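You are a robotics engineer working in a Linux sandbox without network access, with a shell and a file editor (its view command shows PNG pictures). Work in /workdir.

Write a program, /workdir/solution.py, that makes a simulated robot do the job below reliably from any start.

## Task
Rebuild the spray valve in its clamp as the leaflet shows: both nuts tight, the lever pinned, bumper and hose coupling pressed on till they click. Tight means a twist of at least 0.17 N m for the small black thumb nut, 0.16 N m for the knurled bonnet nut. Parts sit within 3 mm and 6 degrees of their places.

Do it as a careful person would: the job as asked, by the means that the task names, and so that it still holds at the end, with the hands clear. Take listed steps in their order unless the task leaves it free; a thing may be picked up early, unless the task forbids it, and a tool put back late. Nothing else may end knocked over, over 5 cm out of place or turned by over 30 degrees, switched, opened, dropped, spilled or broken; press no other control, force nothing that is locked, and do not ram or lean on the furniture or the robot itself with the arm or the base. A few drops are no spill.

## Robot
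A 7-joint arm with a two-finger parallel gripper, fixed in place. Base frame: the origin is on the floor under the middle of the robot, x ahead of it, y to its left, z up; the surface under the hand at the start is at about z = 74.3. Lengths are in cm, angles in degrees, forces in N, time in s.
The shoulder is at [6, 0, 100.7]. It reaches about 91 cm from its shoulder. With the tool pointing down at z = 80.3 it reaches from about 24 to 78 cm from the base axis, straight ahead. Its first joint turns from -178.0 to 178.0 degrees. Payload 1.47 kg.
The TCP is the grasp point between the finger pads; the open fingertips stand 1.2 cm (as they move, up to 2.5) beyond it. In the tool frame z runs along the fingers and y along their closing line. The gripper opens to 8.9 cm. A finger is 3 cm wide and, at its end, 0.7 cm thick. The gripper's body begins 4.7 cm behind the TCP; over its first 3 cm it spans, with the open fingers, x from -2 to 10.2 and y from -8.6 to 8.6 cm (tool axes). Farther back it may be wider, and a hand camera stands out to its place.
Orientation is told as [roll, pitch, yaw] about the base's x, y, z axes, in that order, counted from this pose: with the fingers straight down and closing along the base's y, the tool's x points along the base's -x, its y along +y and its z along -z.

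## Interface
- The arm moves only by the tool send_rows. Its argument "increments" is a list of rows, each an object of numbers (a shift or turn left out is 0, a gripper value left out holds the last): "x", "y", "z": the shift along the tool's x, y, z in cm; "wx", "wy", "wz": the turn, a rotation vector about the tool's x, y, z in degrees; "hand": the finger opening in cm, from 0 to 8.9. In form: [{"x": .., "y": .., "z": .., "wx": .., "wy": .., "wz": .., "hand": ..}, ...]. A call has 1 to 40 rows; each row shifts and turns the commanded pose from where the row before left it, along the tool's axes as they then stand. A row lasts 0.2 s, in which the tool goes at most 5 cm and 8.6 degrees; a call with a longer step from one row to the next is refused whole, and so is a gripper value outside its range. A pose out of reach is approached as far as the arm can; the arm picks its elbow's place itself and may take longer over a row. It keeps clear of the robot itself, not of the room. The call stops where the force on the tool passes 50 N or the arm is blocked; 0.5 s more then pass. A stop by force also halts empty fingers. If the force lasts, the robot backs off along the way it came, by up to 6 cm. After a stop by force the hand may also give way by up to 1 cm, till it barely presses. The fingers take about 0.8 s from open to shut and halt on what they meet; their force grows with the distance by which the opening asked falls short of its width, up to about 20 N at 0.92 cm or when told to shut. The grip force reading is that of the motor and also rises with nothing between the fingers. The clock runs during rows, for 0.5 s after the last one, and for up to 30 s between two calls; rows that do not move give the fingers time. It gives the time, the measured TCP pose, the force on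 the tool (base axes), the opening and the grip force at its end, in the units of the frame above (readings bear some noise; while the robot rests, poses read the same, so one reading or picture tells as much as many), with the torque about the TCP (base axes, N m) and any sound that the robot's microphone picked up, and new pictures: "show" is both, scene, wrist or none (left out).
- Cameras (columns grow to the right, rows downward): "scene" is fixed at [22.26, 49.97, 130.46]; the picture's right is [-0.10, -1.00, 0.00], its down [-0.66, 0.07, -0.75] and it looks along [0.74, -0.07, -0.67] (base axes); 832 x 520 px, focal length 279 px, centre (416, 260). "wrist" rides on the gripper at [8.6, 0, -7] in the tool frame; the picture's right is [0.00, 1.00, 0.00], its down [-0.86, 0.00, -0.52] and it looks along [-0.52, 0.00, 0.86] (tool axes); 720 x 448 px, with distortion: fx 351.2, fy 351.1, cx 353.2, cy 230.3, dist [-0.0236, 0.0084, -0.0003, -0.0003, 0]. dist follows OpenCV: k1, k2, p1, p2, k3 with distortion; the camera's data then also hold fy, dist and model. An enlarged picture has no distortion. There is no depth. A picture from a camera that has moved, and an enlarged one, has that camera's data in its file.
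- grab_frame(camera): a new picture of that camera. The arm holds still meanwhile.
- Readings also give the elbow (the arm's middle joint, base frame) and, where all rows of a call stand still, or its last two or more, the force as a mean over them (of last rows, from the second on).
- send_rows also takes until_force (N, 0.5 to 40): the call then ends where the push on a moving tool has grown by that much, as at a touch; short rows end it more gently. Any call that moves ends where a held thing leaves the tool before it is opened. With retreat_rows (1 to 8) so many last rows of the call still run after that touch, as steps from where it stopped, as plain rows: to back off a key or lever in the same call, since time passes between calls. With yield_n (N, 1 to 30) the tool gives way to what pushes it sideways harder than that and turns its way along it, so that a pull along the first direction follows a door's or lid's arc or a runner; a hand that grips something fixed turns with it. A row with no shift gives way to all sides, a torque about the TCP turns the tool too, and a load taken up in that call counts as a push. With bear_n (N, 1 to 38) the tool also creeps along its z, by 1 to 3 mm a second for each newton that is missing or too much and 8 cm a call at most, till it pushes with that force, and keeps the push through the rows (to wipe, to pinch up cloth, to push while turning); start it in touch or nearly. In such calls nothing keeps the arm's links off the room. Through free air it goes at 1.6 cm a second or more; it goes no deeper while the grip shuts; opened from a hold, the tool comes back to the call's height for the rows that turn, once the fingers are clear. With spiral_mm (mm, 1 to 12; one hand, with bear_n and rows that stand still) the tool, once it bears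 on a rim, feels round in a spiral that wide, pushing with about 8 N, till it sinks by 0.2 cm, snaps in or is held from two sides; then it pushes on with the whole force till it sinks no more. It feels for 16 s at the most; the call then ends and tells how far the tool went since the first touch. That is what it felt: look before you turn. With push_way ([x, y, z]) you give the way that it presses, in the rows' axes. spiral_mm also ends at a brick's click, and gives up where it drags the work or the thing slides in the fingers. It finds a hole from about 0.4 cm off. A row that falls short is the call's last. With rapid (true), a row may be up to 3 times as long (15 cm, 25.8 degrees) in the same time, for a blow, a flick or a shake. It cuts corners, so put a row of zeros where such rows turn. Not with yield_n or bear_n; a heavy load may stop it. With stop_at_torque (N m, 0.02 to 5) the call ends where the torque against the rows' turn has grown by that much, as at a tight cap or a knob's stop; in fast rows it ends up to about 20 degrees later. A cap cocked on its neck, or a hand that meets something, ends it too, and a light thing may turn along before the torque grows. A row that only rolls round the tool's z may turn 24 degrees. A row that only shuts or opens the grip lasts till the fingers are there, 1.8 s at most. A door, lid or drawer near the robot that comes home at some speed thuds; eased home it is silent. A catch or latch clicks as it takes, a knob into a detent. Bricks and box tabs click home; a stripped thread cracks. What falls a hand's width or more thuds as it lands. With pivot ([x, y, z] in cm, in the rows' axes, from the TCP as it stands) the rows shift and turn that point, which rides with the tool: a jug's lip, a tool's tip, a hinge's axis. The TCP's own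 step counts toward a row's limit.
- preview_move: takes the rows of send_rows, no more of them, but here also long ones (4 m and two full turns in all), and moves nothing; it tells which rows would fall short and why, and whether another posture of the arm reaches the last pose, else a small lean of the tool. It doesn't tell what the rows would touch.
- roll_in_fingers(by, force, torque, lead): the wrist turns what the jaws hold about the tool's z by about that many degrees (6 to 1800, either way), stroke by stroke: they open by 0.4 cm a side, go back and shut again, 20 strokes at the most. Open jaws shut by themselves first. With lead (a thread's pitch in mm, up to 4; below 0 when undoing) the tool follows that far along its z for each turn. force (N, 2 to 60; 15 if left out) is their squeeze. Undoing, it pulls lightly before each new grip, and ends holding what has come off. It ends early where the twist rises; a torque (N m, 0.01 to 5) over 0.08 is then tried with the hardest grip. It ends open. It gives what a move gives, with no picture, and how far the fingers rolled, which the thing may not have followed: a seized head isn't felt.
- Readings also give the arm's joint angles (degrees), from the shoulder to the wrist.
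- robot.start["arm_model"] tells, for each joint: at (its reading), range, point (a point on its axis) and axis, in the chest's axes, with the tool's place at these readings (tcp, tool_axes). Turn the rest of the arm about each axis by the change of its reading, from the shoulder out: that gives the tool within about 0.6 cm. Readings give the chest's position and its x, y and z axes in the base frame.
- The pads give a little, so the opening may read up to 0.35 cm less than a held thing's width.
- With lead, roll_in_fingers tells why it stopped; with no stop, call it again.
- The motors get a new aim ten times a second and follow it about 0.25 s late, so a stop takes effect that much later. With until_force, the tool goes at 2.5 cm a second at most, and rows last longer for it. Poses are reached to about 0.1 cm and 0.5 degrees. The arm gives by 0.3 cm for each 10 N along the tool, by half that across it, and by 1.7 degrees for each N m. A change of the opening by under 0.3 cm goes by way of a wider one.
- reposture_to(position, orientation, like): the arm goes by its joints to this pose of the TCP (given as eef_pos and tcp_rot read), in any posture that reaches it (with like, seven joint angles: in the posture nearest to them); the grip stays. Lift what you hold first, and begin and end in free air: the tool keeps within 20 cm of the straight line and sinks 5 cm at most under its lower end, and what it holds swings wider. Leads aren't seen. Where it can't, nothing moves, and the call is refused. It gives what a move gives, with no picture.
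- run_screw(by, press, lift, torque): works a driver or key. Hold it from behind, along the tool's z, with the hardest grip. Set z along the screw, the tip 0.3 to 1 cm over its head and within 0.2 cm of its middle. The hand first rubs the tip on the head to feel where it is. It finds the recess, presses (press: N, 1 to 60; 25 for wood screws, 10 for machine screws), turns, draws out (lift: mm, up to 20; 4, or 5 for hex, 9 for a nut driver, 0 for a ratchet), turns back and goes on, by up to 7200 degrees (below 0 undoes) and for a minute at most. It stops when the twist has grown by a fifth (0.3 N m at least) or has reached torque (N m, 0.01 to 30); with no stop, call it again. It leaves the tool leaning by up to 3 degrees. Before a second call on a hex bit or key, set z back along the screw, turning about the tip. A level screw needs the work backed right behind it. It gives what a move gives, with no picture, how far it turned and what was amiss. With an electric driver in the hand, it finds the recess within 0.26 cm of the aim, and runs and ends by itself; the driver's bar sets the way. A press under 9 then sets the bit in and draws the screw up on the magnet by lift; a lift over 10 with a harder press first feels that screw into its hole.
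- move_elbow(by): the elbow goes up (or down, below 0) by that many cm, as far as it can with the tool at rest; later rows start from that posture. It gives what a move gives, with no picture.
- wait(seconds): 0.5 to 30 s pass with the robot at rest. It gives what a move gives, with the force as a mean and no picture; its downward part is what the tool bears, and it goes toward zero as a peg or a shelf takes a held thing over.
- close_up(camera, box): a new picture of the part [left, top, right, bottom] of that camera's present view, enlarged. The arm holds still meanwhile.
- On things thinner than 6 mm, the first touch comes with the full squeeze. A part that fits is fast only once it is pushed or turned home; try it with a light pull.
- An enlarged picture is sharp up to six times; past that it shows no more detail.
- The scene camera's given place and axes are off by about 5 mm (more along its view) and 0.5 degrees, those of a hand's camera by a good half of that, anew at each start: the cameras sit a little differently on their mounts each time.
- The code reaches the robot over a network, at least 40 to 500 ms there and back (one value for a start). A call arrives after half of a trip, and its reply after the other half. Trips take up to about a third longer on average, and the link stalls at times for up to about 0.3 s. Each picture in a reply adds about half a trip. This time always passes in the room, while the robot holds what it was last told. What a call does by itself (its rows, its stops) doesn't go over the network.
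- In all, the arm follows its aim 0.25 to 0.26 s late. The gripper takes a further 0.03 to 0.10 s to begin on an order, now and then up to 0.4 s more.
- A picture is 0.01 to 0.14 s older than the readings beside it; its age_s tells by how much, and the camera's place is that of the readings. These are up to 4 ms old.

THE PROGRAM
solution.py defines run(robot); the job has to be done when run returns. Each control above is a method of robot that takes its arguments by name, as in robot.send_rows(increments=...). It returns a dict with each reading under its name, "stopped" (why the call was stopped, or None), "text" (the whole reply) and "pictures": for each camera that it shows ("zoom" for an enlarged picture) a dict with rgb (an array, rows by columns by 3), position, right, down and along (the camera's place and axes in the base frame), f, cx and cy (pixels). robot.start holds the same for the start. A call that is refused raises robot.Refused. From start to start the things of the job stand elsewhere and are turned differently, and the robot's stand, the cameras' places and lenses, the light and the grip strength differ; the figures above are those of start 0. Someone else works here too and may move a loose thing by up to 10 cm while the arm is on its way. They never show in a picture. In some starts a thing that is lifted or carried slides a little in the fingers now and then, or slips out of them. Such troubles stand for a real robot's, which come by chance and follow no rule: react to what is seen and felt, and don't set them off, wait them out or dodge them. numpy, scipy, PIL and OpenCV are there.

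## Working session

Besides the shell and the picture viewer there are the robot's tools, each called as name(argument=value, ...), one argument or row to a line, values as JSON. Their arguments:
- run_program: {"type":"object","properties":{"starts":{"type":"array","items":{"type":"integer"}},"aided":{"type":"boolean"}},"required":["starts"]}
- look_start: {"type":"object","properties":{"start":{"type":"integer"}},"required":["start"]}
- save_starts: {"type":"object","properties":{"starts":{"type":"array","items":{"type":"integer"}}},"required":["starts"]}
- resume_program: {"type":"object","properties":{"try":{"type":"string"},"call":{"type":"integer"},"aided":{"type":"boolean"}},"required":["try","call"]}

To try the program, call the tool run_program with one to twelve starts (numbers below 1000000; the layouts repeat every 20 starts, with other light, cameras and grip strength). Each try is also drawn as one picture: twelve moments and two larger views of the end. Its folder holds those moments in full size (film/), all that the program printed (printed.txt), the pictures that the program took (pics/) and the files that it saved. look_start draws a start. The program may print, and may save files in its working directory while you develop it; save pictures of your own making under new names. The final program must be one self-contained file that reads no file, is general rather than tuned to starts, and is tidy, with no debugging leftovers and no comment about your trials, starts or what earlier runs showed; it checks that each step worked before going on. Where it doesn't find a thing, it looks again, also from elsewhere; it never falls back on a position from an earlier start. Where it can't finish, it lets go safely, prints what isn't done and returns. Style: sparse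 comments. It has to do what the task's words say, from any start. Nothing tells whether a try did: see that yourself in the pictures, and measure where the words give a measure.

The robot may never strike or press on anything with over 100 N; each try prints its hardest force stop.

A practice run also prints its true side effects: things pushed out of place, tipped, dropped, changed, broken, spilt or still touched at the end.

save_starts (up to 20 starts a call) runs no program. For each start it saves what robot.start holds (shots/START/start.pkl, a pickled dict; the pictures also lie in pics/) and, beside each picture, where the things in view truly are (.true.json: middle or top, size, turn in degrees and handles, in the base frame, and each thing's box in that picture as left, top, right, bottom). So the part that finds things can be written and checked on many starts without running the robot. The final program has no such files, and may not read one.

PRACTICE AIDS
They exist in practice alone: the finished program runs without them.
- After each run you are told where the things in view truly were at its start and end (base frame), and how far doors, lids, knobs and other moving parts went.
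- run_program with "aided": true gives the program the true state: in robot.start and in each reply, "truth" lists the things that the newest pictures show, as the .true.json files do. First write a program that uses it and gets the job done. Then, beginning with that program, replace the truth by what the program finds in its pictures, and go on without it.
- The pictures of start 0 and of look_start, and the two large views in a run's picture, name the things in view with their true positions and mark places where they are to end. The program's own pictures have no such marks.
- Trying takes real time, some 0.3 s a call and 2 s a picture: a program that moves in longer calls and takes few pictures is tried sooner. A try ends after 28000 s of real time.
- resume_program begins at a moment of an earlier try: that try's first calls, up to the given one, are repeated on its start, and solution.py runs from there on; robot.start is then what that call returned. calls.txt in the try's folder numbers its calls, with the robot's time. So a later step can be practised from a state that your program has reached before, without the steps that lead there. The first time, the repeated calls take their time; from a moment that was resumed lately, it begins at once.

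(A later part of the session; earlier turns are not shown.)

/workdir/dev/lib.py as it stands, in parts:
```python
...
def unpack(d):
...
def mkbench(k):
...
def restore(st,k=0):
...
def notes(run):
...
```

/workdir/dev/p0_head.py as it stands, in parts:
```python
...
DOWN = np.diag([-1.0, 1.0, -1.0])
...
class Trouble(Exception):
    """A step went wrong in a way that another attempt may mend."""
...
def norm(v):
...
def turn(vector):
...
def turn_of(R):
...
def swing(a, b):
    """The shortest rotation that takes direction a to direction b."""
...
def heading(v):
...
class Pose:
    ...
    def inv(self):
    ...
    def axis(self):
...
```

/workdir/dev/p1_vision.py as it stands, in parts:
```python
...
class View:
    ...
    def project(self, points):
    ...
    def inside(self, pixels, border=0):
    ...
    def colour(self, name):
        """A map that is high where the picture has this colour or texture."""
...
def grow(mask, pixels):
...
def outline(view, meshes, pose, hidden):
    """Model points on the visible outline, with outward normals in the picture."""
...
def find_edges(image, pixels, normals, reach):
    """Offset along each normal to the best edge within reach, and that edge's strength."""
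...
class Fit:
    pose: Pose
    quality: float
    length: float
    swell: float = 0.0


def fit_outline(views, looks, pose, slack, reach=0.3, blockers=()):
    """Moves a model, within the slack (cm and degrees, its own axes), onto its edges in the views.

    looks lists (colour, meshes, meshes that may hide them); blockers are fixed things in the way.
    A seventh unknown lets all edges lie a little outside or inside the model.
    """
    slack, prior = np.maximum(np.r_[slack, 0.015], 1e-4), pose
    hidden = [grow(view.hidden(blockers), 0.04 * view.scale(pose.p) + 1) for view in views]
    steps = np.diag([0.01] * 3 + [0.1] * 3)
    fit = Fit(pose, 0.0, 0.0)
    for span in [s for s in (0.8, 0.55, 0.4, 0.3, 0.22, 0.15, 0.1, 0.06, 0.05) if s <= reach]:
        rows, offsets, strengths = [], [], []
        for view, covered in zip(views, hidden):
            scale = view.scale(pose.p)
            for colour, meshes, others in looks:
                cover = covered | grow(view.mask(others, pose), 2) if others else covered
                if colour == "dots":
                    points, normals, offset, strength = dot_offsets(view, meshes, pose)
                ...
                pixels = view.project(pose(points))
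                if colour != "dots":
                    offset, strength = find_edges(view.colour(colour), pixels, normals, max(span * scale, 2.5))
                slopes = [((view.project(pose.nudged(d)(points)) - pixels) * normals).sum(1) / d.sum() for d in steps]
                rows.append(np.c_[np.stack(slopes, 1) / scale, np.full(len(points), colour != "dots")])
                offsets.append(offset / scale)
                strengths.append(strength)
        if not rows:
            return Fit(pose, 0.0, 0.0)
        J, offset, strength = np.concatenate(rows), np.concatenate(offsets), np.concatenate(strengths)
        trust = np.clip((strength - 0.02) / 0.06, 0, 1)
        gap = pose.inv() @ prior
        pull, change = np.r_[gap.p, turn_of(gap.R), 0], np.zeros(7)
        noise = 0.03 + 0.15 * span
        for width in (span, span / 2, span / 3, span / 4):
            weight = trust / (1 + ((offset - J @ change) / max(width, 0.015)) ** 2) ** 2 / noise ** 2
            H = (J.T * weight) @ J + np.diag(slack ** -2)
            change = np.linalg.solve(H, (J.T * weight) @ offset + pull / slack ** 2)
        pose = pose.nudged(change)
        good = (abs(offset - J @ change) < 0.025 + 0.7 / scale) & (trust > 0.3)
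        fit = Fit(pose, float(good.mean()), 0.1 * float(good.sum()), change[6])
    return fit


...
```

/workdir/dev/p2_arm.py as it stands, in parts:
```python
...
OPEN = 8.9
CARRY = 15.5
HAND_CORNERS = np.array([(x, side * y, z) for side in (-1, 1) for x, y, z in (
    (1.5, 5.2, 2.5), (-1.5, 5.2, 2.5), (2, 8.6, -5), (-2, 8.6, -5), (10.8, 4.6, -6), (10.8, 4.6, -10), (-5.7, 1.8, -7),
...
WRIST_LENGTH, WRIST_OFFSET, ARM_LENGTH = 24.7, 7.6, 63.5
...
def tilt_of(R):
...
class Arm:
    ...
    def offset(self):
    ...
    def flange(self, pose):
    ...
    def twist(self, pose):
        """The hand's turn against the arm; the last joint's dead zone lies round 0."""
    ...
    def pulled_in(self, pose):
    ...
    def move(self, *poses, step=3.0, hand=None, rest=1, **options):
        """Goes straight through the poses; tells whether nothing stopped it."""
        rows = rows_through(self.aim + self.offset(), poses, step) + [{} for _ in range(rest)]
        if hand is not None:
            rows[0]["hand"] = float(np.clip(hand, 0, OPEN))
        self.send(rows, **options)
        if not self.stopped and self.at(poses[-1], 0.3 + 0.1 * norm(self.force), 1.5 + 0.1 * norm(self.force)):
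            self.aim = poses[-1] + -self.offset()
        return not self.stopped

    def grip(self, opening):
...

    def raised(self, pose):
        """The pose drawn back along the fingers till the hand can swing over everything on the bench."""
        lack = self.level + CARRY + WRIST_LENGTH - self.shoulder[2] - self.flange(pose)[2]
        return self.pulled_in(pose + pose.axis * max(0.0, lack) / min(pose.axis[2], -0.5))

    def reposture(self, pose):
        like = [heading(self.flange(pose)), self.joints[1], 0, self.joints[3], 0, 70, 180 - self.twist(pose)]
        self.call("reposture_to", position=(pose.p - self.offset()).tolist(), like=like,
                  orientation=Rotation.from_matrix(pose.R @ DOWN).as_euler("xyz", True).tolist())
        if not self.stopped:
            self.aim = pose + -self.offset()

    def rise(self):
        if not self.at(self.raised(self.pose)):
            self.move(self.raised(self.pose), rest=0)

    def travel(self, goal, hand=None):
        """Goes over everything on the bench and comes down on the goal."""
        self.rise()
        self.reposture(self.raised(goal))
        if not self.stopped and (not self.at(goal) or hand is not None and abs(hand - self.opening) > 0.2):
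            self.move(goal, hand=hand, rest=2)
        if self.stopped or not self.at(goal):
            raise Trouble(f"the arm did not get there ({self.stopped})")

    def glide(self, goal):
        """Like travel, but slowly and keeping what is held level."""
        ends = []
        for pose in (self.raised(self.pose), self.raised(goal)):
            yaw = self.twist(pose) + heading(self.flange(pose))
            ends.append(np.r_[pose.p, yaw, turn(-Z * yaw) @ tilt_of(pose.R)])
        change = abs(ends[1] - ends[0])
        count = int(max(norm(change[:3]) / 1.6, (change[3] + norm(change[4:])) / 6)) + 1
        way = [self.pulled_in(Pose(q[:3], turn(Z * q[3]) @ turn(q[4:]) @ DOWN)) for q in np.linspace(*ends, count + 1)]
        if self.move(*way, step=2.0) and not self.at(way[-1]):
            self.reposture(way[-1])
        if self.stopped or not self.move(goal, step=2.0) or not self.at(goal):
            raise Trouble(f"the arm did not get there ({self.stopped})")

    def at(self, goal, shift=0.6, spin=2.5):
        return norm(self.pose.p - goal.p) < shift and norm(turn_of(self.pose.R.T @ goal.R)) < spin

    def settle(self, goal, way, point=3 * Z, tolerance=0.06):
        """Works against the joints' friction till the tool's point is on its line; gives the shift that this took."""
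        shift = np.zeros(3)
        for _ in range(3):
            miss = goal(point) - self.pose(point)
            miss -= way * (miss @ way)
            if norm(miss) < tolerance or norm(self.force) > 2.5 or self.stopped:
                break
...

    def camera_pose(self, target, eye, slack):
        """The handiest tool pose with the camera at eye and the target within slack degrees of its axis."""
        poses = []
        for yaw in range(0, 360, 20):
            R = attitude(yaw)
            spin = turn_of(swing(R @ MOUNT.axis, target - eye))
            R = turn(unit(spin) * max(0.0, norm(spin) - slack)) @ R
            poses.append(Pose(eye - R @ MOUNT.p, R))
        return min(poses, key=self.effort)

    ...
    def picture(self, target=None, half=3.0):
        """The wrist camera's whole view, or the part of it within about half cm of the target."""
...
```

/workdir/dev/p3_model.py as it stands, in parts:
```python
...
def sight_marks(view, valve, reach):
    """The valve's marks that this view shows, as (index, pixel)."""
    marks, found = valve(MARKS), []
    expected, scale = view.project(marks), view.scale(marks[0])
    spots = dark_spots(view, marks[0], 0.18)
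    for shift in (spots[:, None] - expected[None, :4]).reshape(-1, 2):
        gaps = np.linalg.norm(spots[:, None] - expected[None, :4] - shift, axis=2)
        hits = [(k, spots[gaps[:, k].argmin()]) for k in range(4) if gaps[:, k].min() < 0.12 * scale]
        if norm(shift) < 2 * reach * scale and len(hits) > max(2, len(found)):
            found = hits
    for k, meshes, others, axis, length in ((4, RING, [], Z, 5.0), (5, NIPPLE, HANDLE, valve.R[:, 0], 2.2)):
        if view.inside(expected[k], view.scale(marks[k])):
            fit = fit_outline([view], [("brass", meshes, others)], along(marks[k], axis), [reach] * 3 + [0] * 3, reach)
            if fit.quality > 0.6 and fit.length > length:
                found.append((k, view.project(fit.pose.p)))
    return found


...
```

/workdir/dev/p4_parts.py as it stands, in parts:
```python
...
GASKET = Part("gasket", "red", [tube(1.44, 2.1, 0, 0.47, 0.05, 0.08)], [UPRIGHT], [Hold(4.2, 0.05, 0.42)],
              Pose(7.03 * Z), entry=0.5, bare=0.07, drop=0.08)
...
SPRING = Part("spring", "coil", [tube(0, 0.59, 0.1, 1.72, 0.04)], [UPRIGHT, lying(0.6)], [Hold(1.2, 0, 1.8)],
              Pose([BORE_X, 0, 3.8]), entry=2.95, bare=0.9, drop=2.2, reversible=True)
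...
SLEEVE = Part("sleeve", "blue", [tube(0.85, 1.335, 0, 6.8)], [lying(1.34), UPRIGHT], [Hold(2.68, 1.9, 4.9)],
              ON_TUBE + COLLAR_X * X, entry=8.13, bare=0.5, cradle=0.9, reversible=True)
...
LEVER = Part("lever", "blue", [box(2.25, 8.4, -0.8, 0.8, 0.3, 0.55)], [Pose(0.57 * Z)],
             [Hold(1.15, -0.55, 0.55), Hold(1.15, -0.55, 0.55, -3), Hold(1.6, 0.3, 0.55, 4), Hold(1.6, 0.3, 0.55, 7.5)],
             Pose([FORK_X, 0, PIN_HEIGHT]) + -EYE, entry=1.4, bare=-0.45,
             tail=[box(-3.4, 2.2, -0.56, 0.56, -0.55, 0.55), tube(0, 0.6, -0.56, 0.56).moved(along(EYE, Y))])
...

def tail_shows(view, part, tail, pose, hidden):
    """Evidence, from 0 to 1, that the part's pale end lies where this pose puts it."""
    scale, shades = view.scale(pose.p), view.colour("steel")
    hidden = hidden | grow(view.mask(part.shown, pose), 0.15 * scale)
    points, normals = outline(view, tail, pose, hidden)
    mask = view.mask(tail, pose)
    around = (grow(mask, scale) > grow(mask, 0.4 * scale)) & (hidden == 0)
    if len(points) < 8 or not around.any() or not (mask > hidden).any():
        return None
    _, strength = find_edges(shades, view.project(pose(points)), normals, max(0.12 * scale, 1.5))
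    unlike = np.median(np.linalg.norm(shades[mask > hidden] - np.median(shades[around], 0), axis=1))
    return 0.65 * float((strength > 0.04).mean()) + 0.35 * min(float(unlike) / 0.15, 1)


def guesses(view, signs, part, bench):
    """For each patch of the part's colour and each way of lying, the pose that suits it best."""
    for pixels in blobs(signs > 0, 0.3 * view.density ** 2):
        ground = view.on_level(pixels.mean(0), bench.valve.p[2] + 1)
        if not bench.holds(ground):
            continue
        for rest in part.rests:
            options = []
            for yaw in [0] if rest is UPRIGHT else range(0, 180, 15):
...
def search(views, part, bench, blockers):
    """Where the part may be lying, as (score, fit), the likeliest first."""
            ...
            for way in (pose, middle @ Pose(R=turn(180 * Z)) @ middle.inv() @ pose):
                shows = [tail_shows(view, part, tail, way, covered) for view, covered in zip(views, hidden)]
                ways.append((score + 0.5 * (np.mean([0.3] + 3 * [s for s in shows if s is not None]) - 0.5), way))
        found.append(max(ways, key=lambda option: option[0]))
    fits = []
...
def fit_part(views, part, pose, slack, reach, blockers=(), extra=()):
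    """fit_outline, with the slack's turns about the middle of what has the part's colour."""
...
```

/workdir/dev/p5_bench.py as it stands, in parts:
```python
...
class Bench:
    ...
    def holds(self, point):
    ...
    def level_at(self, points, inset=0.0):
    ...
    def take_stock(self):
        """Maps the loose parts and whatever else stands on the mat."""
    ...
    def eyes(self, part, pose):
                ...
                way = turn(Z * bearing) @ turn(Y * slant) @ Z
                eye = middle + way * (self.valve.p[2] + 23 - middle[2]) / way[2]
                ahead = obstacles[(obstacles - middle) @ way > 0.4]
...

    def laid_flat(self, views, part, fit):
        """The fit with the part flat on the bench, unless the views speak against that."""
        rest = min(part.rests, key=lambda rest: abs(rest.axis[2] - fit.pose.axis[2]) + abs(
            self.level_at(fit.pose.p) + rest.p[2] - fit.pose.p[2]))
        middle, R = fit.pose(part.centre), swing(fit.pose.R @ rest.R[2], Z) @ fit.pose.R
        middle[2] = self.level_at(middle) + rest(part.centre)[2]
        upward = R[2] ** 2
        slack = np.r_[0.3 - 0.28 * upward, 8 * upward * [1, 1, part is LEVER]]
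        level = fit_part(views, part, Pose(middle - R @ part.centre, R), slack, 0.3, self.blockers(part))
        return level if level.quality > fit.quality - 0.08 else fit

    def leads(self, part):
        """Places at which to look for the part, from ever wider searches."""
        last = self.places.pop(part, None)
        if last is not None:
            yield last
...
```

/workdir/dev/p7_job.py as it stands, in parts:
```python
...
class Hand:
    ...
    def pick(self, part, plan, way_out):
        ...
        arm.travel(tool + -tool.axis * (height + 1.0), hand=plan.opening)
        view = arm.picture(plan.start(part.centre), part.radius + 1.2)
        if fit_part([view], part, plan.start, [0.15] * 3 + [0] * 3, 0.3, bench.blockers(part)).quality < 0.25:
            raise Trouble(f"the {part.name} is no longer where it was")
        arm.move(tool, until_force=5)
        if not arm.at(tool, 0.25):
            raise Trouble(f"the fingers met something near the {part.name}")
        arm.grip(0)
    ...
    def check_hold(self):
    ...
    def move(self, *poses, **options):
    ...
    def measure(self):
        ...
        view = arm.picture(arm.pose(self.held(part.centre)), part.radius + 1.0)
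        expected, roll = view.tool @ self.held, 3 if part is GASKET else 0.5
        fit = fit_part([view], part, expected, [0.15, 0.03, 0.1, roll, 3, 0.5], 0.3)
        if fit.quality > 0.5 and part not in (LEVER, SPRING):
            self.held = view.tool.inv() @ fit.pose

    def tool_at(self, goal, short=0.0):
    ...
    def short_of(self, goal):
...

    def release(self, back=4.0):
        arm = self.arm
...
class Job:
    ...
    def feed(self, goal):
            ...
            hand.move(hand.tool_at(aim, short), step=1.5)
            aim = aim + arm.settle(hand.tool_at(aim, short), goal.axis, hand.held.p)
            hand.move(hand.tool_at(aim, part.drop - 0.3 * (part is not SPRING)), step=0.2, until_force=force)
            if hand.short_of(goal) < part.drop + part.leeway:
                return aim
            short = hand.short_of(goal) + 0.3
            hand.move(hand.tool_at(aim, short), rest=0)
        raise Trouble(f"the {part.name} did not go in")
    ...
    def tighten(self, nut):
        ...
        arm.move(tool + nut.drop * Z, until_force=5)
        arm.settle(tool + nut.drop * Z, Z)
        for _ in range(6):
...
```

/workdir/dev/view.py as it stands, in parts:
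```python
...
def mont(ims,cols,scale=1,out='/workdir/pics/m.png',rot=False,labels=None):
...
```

View /workdir/pics/m.png

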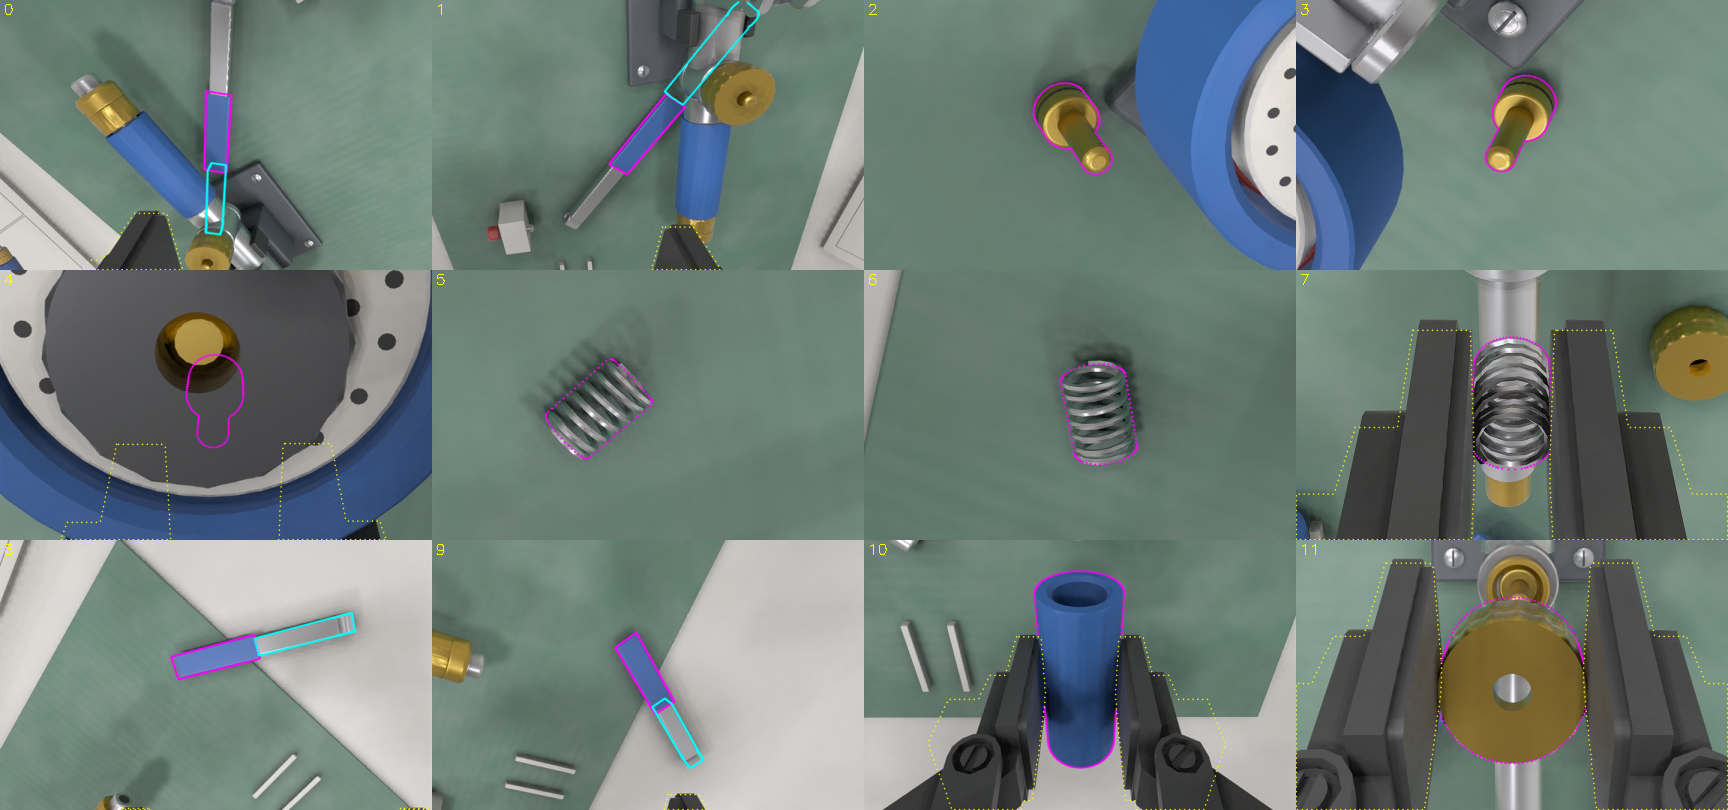

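```bash
cd /workdir/dev; python3 - <<'E'
def sub(f,*pairs):
    s=open(f).read()
    for a,b in pairs:
        assert s.count(a)>=1,(f,a)
        s=s.replace(a,b)
    open(f,'w').write(s)
def between(f,a,b,new):
    s=open(f).read(); i=s.index(a); j=s.index(b,i) if b else len(s)
    open(f,'w').write(s[:i]+new+s[j:])
open('ed.py','w').write('''def sub(f,*pairs):
    s=open(f).read()
    for a,b in pairs:
        assert s.count(a)>=1,(f,a)
        s=s.replace(a,b)
    open(f,'w').write(s)
def between(f,a,b,new):
    s=open(f).read(); i=s.index(a); j=s.index(b,i) if b else len(s)
    open(f,'w').write(s[:i]+new+s[j:])
''')
sub('p1_vision.py',("""    quality: float
    length: float
    swell: float = 0.0
""","""    quality: float = 0.0        # the share of the outline in sight that lies on edges
    length: float = 0.0         # how much of the outline is in sight
"""),("fit = Fit(pose, 0.0, 0.0)","fit = Fit(pose)"),("return Fit(pose, 0.0, 0.0)","return Fit(pose)"),
("fit = Fit(pose, float(good.mean()), 0.1 * float(good.sum()), change[6])","fit = Fit(pose, float(good.mean()), 0.1 * len(good))"))
sub('p3_model.py',("fit.quality > 0.6 and fit.length > length","fit.quality > 0.6 and fit.quality * fit.length > length"))
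sub('p2_arm.py',("CARRY = 15.5\n","CARRY, SWING = 15.5, 18.0\n"))
between('p2_arm.py',"        if not self.stopped and self.at(poses[-1]","        return not self.stopped",'''        goal, push = poses[-1], norm(self.force)
        if not self.stopped and self.at(goal, 0.5 + 0.1 * push, 1.5 + 0.1 * push):
            miss = self.pose.p - goal.p
            drift = miss * max(0.0, 1 - 0.05 / (norm(miss) + 1e-6)) * (push < 2.5)
            self.aim = goal + (drift - self.offset())
''')
between('p2_arm.py',"    def raised(","    def reposture",'''    def raised(self, pose, height):
        """The pose drawn back along the fingers till the wrist is as high as over a TCP at this height."""
        lack = self.level + height + WRIST_LENGTH - self.shoulder[2] - self.flange(pose)[2]
        return self.pulled_in(pose + pose.axis * max(0.0, lack) / min(pose.axis[2], -0.5))

''')
between('p2_arm.py',"    def rise(","    def camera_pose",'''    def rise(self):
        if not self.at(self.raised(self.pose, SWING)):
            self.move(self.raised(self.pose, SWING), rest=0)

    def travel(self, goal, hand=None):
        """Swings over everything on the bench and comes down on the goal."""
        self.rise()
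        self.reposture(self.raised(goal, SWING))
        if not self.stopped and (not self.at(goal) or hand is not None and abs(hand - self.opening) > 0.2):
            self.move(goal, hand=hand, rest=2)
        if self.stopped or not self.at(goal, 0.8):
            raise Trouble(f"the arm did not get there ({self.stopped})")

    def glide(self, goal):
        """Like travel, but slowly and keeping what is held level."""
        ends = []
        for pose in (self.raised(self.pose, CARRY), self.raised(goal, CARRY)):
            yaw = self.twist(pose) + heading(self.flange(pose))
            ends.append(np.r_[pose.p, yaw, turn(-Z * yaw) @ tilt_of(pose.R)])
        change = abs(ends[1] - ends[0])
        count = int(max(norm(change[:3]) / 1.9, (change[3] + norm(change[4:])) / 7.5)) + 1
        way = [self.pulled_in(Pose(q[:3], turn(Z * q[3]) @ turn(q[4:]) @ DOWN)) for q in np.linspace(*ends, count + 1)]
        if self.move(*way, step=2.2, rest=0) and not self.at(way[-1], 0.8):
            self.travel(goal)
        if self.stopped or not self.move(goal, step=2.0) or not self.at(goal, 0.8):
            raise Trouble(f"the arm did not get there ({self.stopped})")

    def at(self, goal, shift=0.6, spin=2.5):
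        return norm(self.pose.p - goal.p) < shift and norm(turn_of(self.pose.R.T @ goal.R)) < spin

    def settle(self, goal, tolerance=0.08):
        """Takes out the drift that a longer move leaves."""
        for _ in range(3):
            if not self.at(goal, tolerance) and norm(self.force) < 2.5 and not self.stopped:
                self.move(goal)

''')
between('p4_parts.py',"def tail_shows","def guesses",'''def tail_shows(view, tail, shown, pose, hidden):
    """Evidence, from -1 to 1, that a part's pale end lies where this pose puts it."""
    scale, shades = view.scale(pose.p), view.colour("steel")
    hidden = hidden | grow(view.mask(shown, pose), 0.15 * scale)
    points, normals = outline(view, tail, pose, hidden)
    mask = view.mask(tail, pose)
    around = (grow(mask, scale) > grow(mask, 0.4 * scale)) & (hidden == 0)
    if len(points) < 8 or not around.any() or not (mask > hidden).any():
        return 0.0
    _, strength = find_edges(shades, view.project(pose(points)), normals, max(0.2 * scale, 1.5))
    unlike = np.median(np.linalg.norm(shades[mask > hidden] - np.median(shades[around], 0), axis=1))
    share = (mask > hidden).sum() / mask.sum()
    return share * (1.3 * float((strength > 0.04).mean()) + 0.7 * min(float(unlike) / 0.15, 1) - 0.8)


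''')
sub('p4_parts.py',("""                shows = [tail_shows(view, part, tail, way, covered) for view, covered in zip(views, hidden)]
                ways.append((score + 0.5 * (np.mean([0.3] + 3 * [s for s in shows if s is not None]) - 0.5), way))
""","""                shows = [tail_shows(view, tail, part.shown, way, covered) for view, covered in zip(views, hidden)]
                ways.append((score + 0.2 * np.tanh(sum(shows)) - 0.1, way))
"""),("entry=1.4, bare=-0.45,","entry=1.4, bare=-0.45, leeway=0.45,"))
between('p5_bench.py',"    def laid_flat","    def leads",'''    def laid_flat(self, views, part, fit):
        """The fit with the part flat on the bench, unless the views speak against that."""
        rest = min(part.rests, key=lambda rest: abs(rest.axis[2] - fit.pose.axis[2]) + abs(
            self.level_at(fit.pose.p) + rest.p[2] - fit.pose.p[2]))
        middle, R = fit.pose(part.centre), swing(fit.pose.R @ rest.R[2], Z) @ fit.pose.R
        upward, blockers, fits = R[2] ** 2, self.blockers(part), []
        slack = np.r_[0.3 - 0.295 * upward, 8 * upward * [1, 1, part is LEVER]]
        for level in np.unique(self.level_at(fit.pose(part.points))):
            middle[2] = level + rest(part.centre)[2]
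            fits.append(fit_part(views, part, Pose(middle - R @ part.centre, R), slack, 0.3, blockers))
        best = max(fits, key=lambda option: option.quality)
        alike = abs(best.pose(part.points) - fit.pose(part.points))[:, 2].max() < 0.2
        return best if best.quality > fit.quality - (0.2 if alike else 0.08) else fit

''')
sub('p5_bench.py',("self.valve.p[2] + 23 - middle[2]","self.valve.p[2] + 25.3 - middle[2]"))
sub('p7_job.py',('''        view = arm.picture(plan.start(part.centre), part.radius + 1.2)
        if fit_part([view], part, plan.start, [0.15] * 3 + [0] * 3, 0.3, bench.blockers(part)).quality < 0.25:
            raise Trouble(f"the {part.name} is no longer where it was")
        arm.move(tool, until_force=5)
        if not arm.at(tool, 0.25):
''','''        arm.settle(tool + -tool.axis * (height + 1.0), 0.2)
        view = arm.picture(plan.start(part.centre), part.radius + 1.2)
        fit = fit_part([view], part, plan.start, [0.15] * 3 + [0] * 3, 0.3, bench.blockers(part))
        if fit.length > 3 * part.radius and fit.quality < 0.25:
            raise Trouble(f"the {part.name} is no longer where it was")
        arm.move(tool, step=0.5, until_force=5)
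        arm.settle(tool, 0.11)
        if not arm.at(tool, 0.35):
'''),('''        fit = fit_part([view], part, expected, [0.15, 0.03, 0.1, roll, 3, 0.5], 0.3)
        if fit.quality > 0.5 and part not in (LEVER, SPRING):
''','''        fit = fit_part([view], part, expected, [0.1, 0.02, 0.03, 3 * (part is GASKET), 0, 0], 0.22)
        loose = fit_part([view], part, expected, [0.3, 0.02, 0.3, 3 * (part is GASKET), 8, 0], 0.55)
        fit = loose if loose.quality > fit.quality + 0.2 else fit
        if fit.quality > 0.45 and fit.length > 3 and part is not LEVER:
'''),("expected, roll = view.tool @ self.held, 3 if part is GASKET else 0.5","expected = view.tool @ self.held"),
('''            aim = aim + arm.settle(hand.tool_at(aim, short), goal.axis, hand.held.p)
''','''            arm.settle(hand.tool_at(aim, short))
'''),('''            short = hand.short_of(goal) + 0.3
''','''            if part is SLEEVE and hand.short_of(goal) < 5.5:
                goal = hand.regrip(goal)
            short = hand.short_of(goal) + 0.3
'''),("arm.settle(tool + nut.drop * Z, Z)","arm.settle(tool + nut.drop * Z)"),
('''    def release(self''','''    def regrip(self, goal):
        """Lets a part that its seat already guides line up with it."""
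        arm, short = self.arm, self.short_of(goal)
        arm.grip(self.plan.width + 0.6)
        arm.grip(0)
        self.check_hold()
        self.held = arm.pose.inv() @ goal @ Pose(short * Z)

    def release(self'''),("goal = hand.regrip(goal)","hand.regrip(goal)"))
E
cat > t13.py <<'E'
from lib import *
import json
def picview(run,n,bal):
    d=json.load(open(f'/workdir/runs/{run}/pics/{n:03d}_zoom.json')); d['rgb']=cv2.imread(f'/workdir/runs/{run}/pics/{n:03d}_zoom.png')[...,::-1]
    return d
b=mkbench(6); c=b.valve([-15.8,-1.4,0.6]); ims=[]
for v in b.views:
    if v.inside(v.project(c)):
        q=v.project(c); M=np.array([[4,0,200-4*q[0]],[0,4,200-4*q[1]]])
        ims.append(cv2.warpAffine(v.rgb.clip(0,255).astype(np.uint8),M,(400,400)))
        ims.append(cv2.warpAffine(np.dstack([(v.colour('coil')*4000).clip(0,255).astype(np.uint8)]*3),M,(400,400)))
print(b.mat,b.holds(c))
b.take_stock(); b.places.pop(SPRING,None)
for s,f in search(b.views,SPRING,b,b.blockers()): print(s,f.quality,b.valve.inv()(f.pose(SPRING.centre)))
n=[n for n in notes('025_start3') if n['part']=='lever' and n['tag']=='laid_flat'][0]
b=restore(pickle.load(open(glob.glob('/workdir/runs/025_start3/state_*_lever.pkl')[0],'rb')),3); b.fixtures=b.fixtures.astype(float)
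for s,f in search([unpack(v) for v in n['views']],LEVER,b,b.blockers(LEVER)): print(s,f.quality,b.valve.inv()(f.pose.p))
mont(ims,4,1)
E
OPENBLAS_NUM_THREADS=1 python3 t13.py
```

```text
[[-14.85 -19.85]
 [ 34.85  11.85]] True
0.5027329007501182 0.38010204081632654 [20.651 -7.535  0.612]
0.41960679791443434 0.2919254658385093 [20.575 -7.357  0.718]
0.41371307227137266 0.2874617737003058 [20.463 -7.517  0.588]
0.40000083860777635 0.3717948717948718 [ 31.602 -15.458   0.129]
0.3617998496595636 0.26875 [20.593 -7.517  0.509]
0.32491598949815836 0.21580547112462006 [20.594 -7.573  0.576]
0.7755016517160074 0.8992805755395683 [10.709  1.007  0.686]
```

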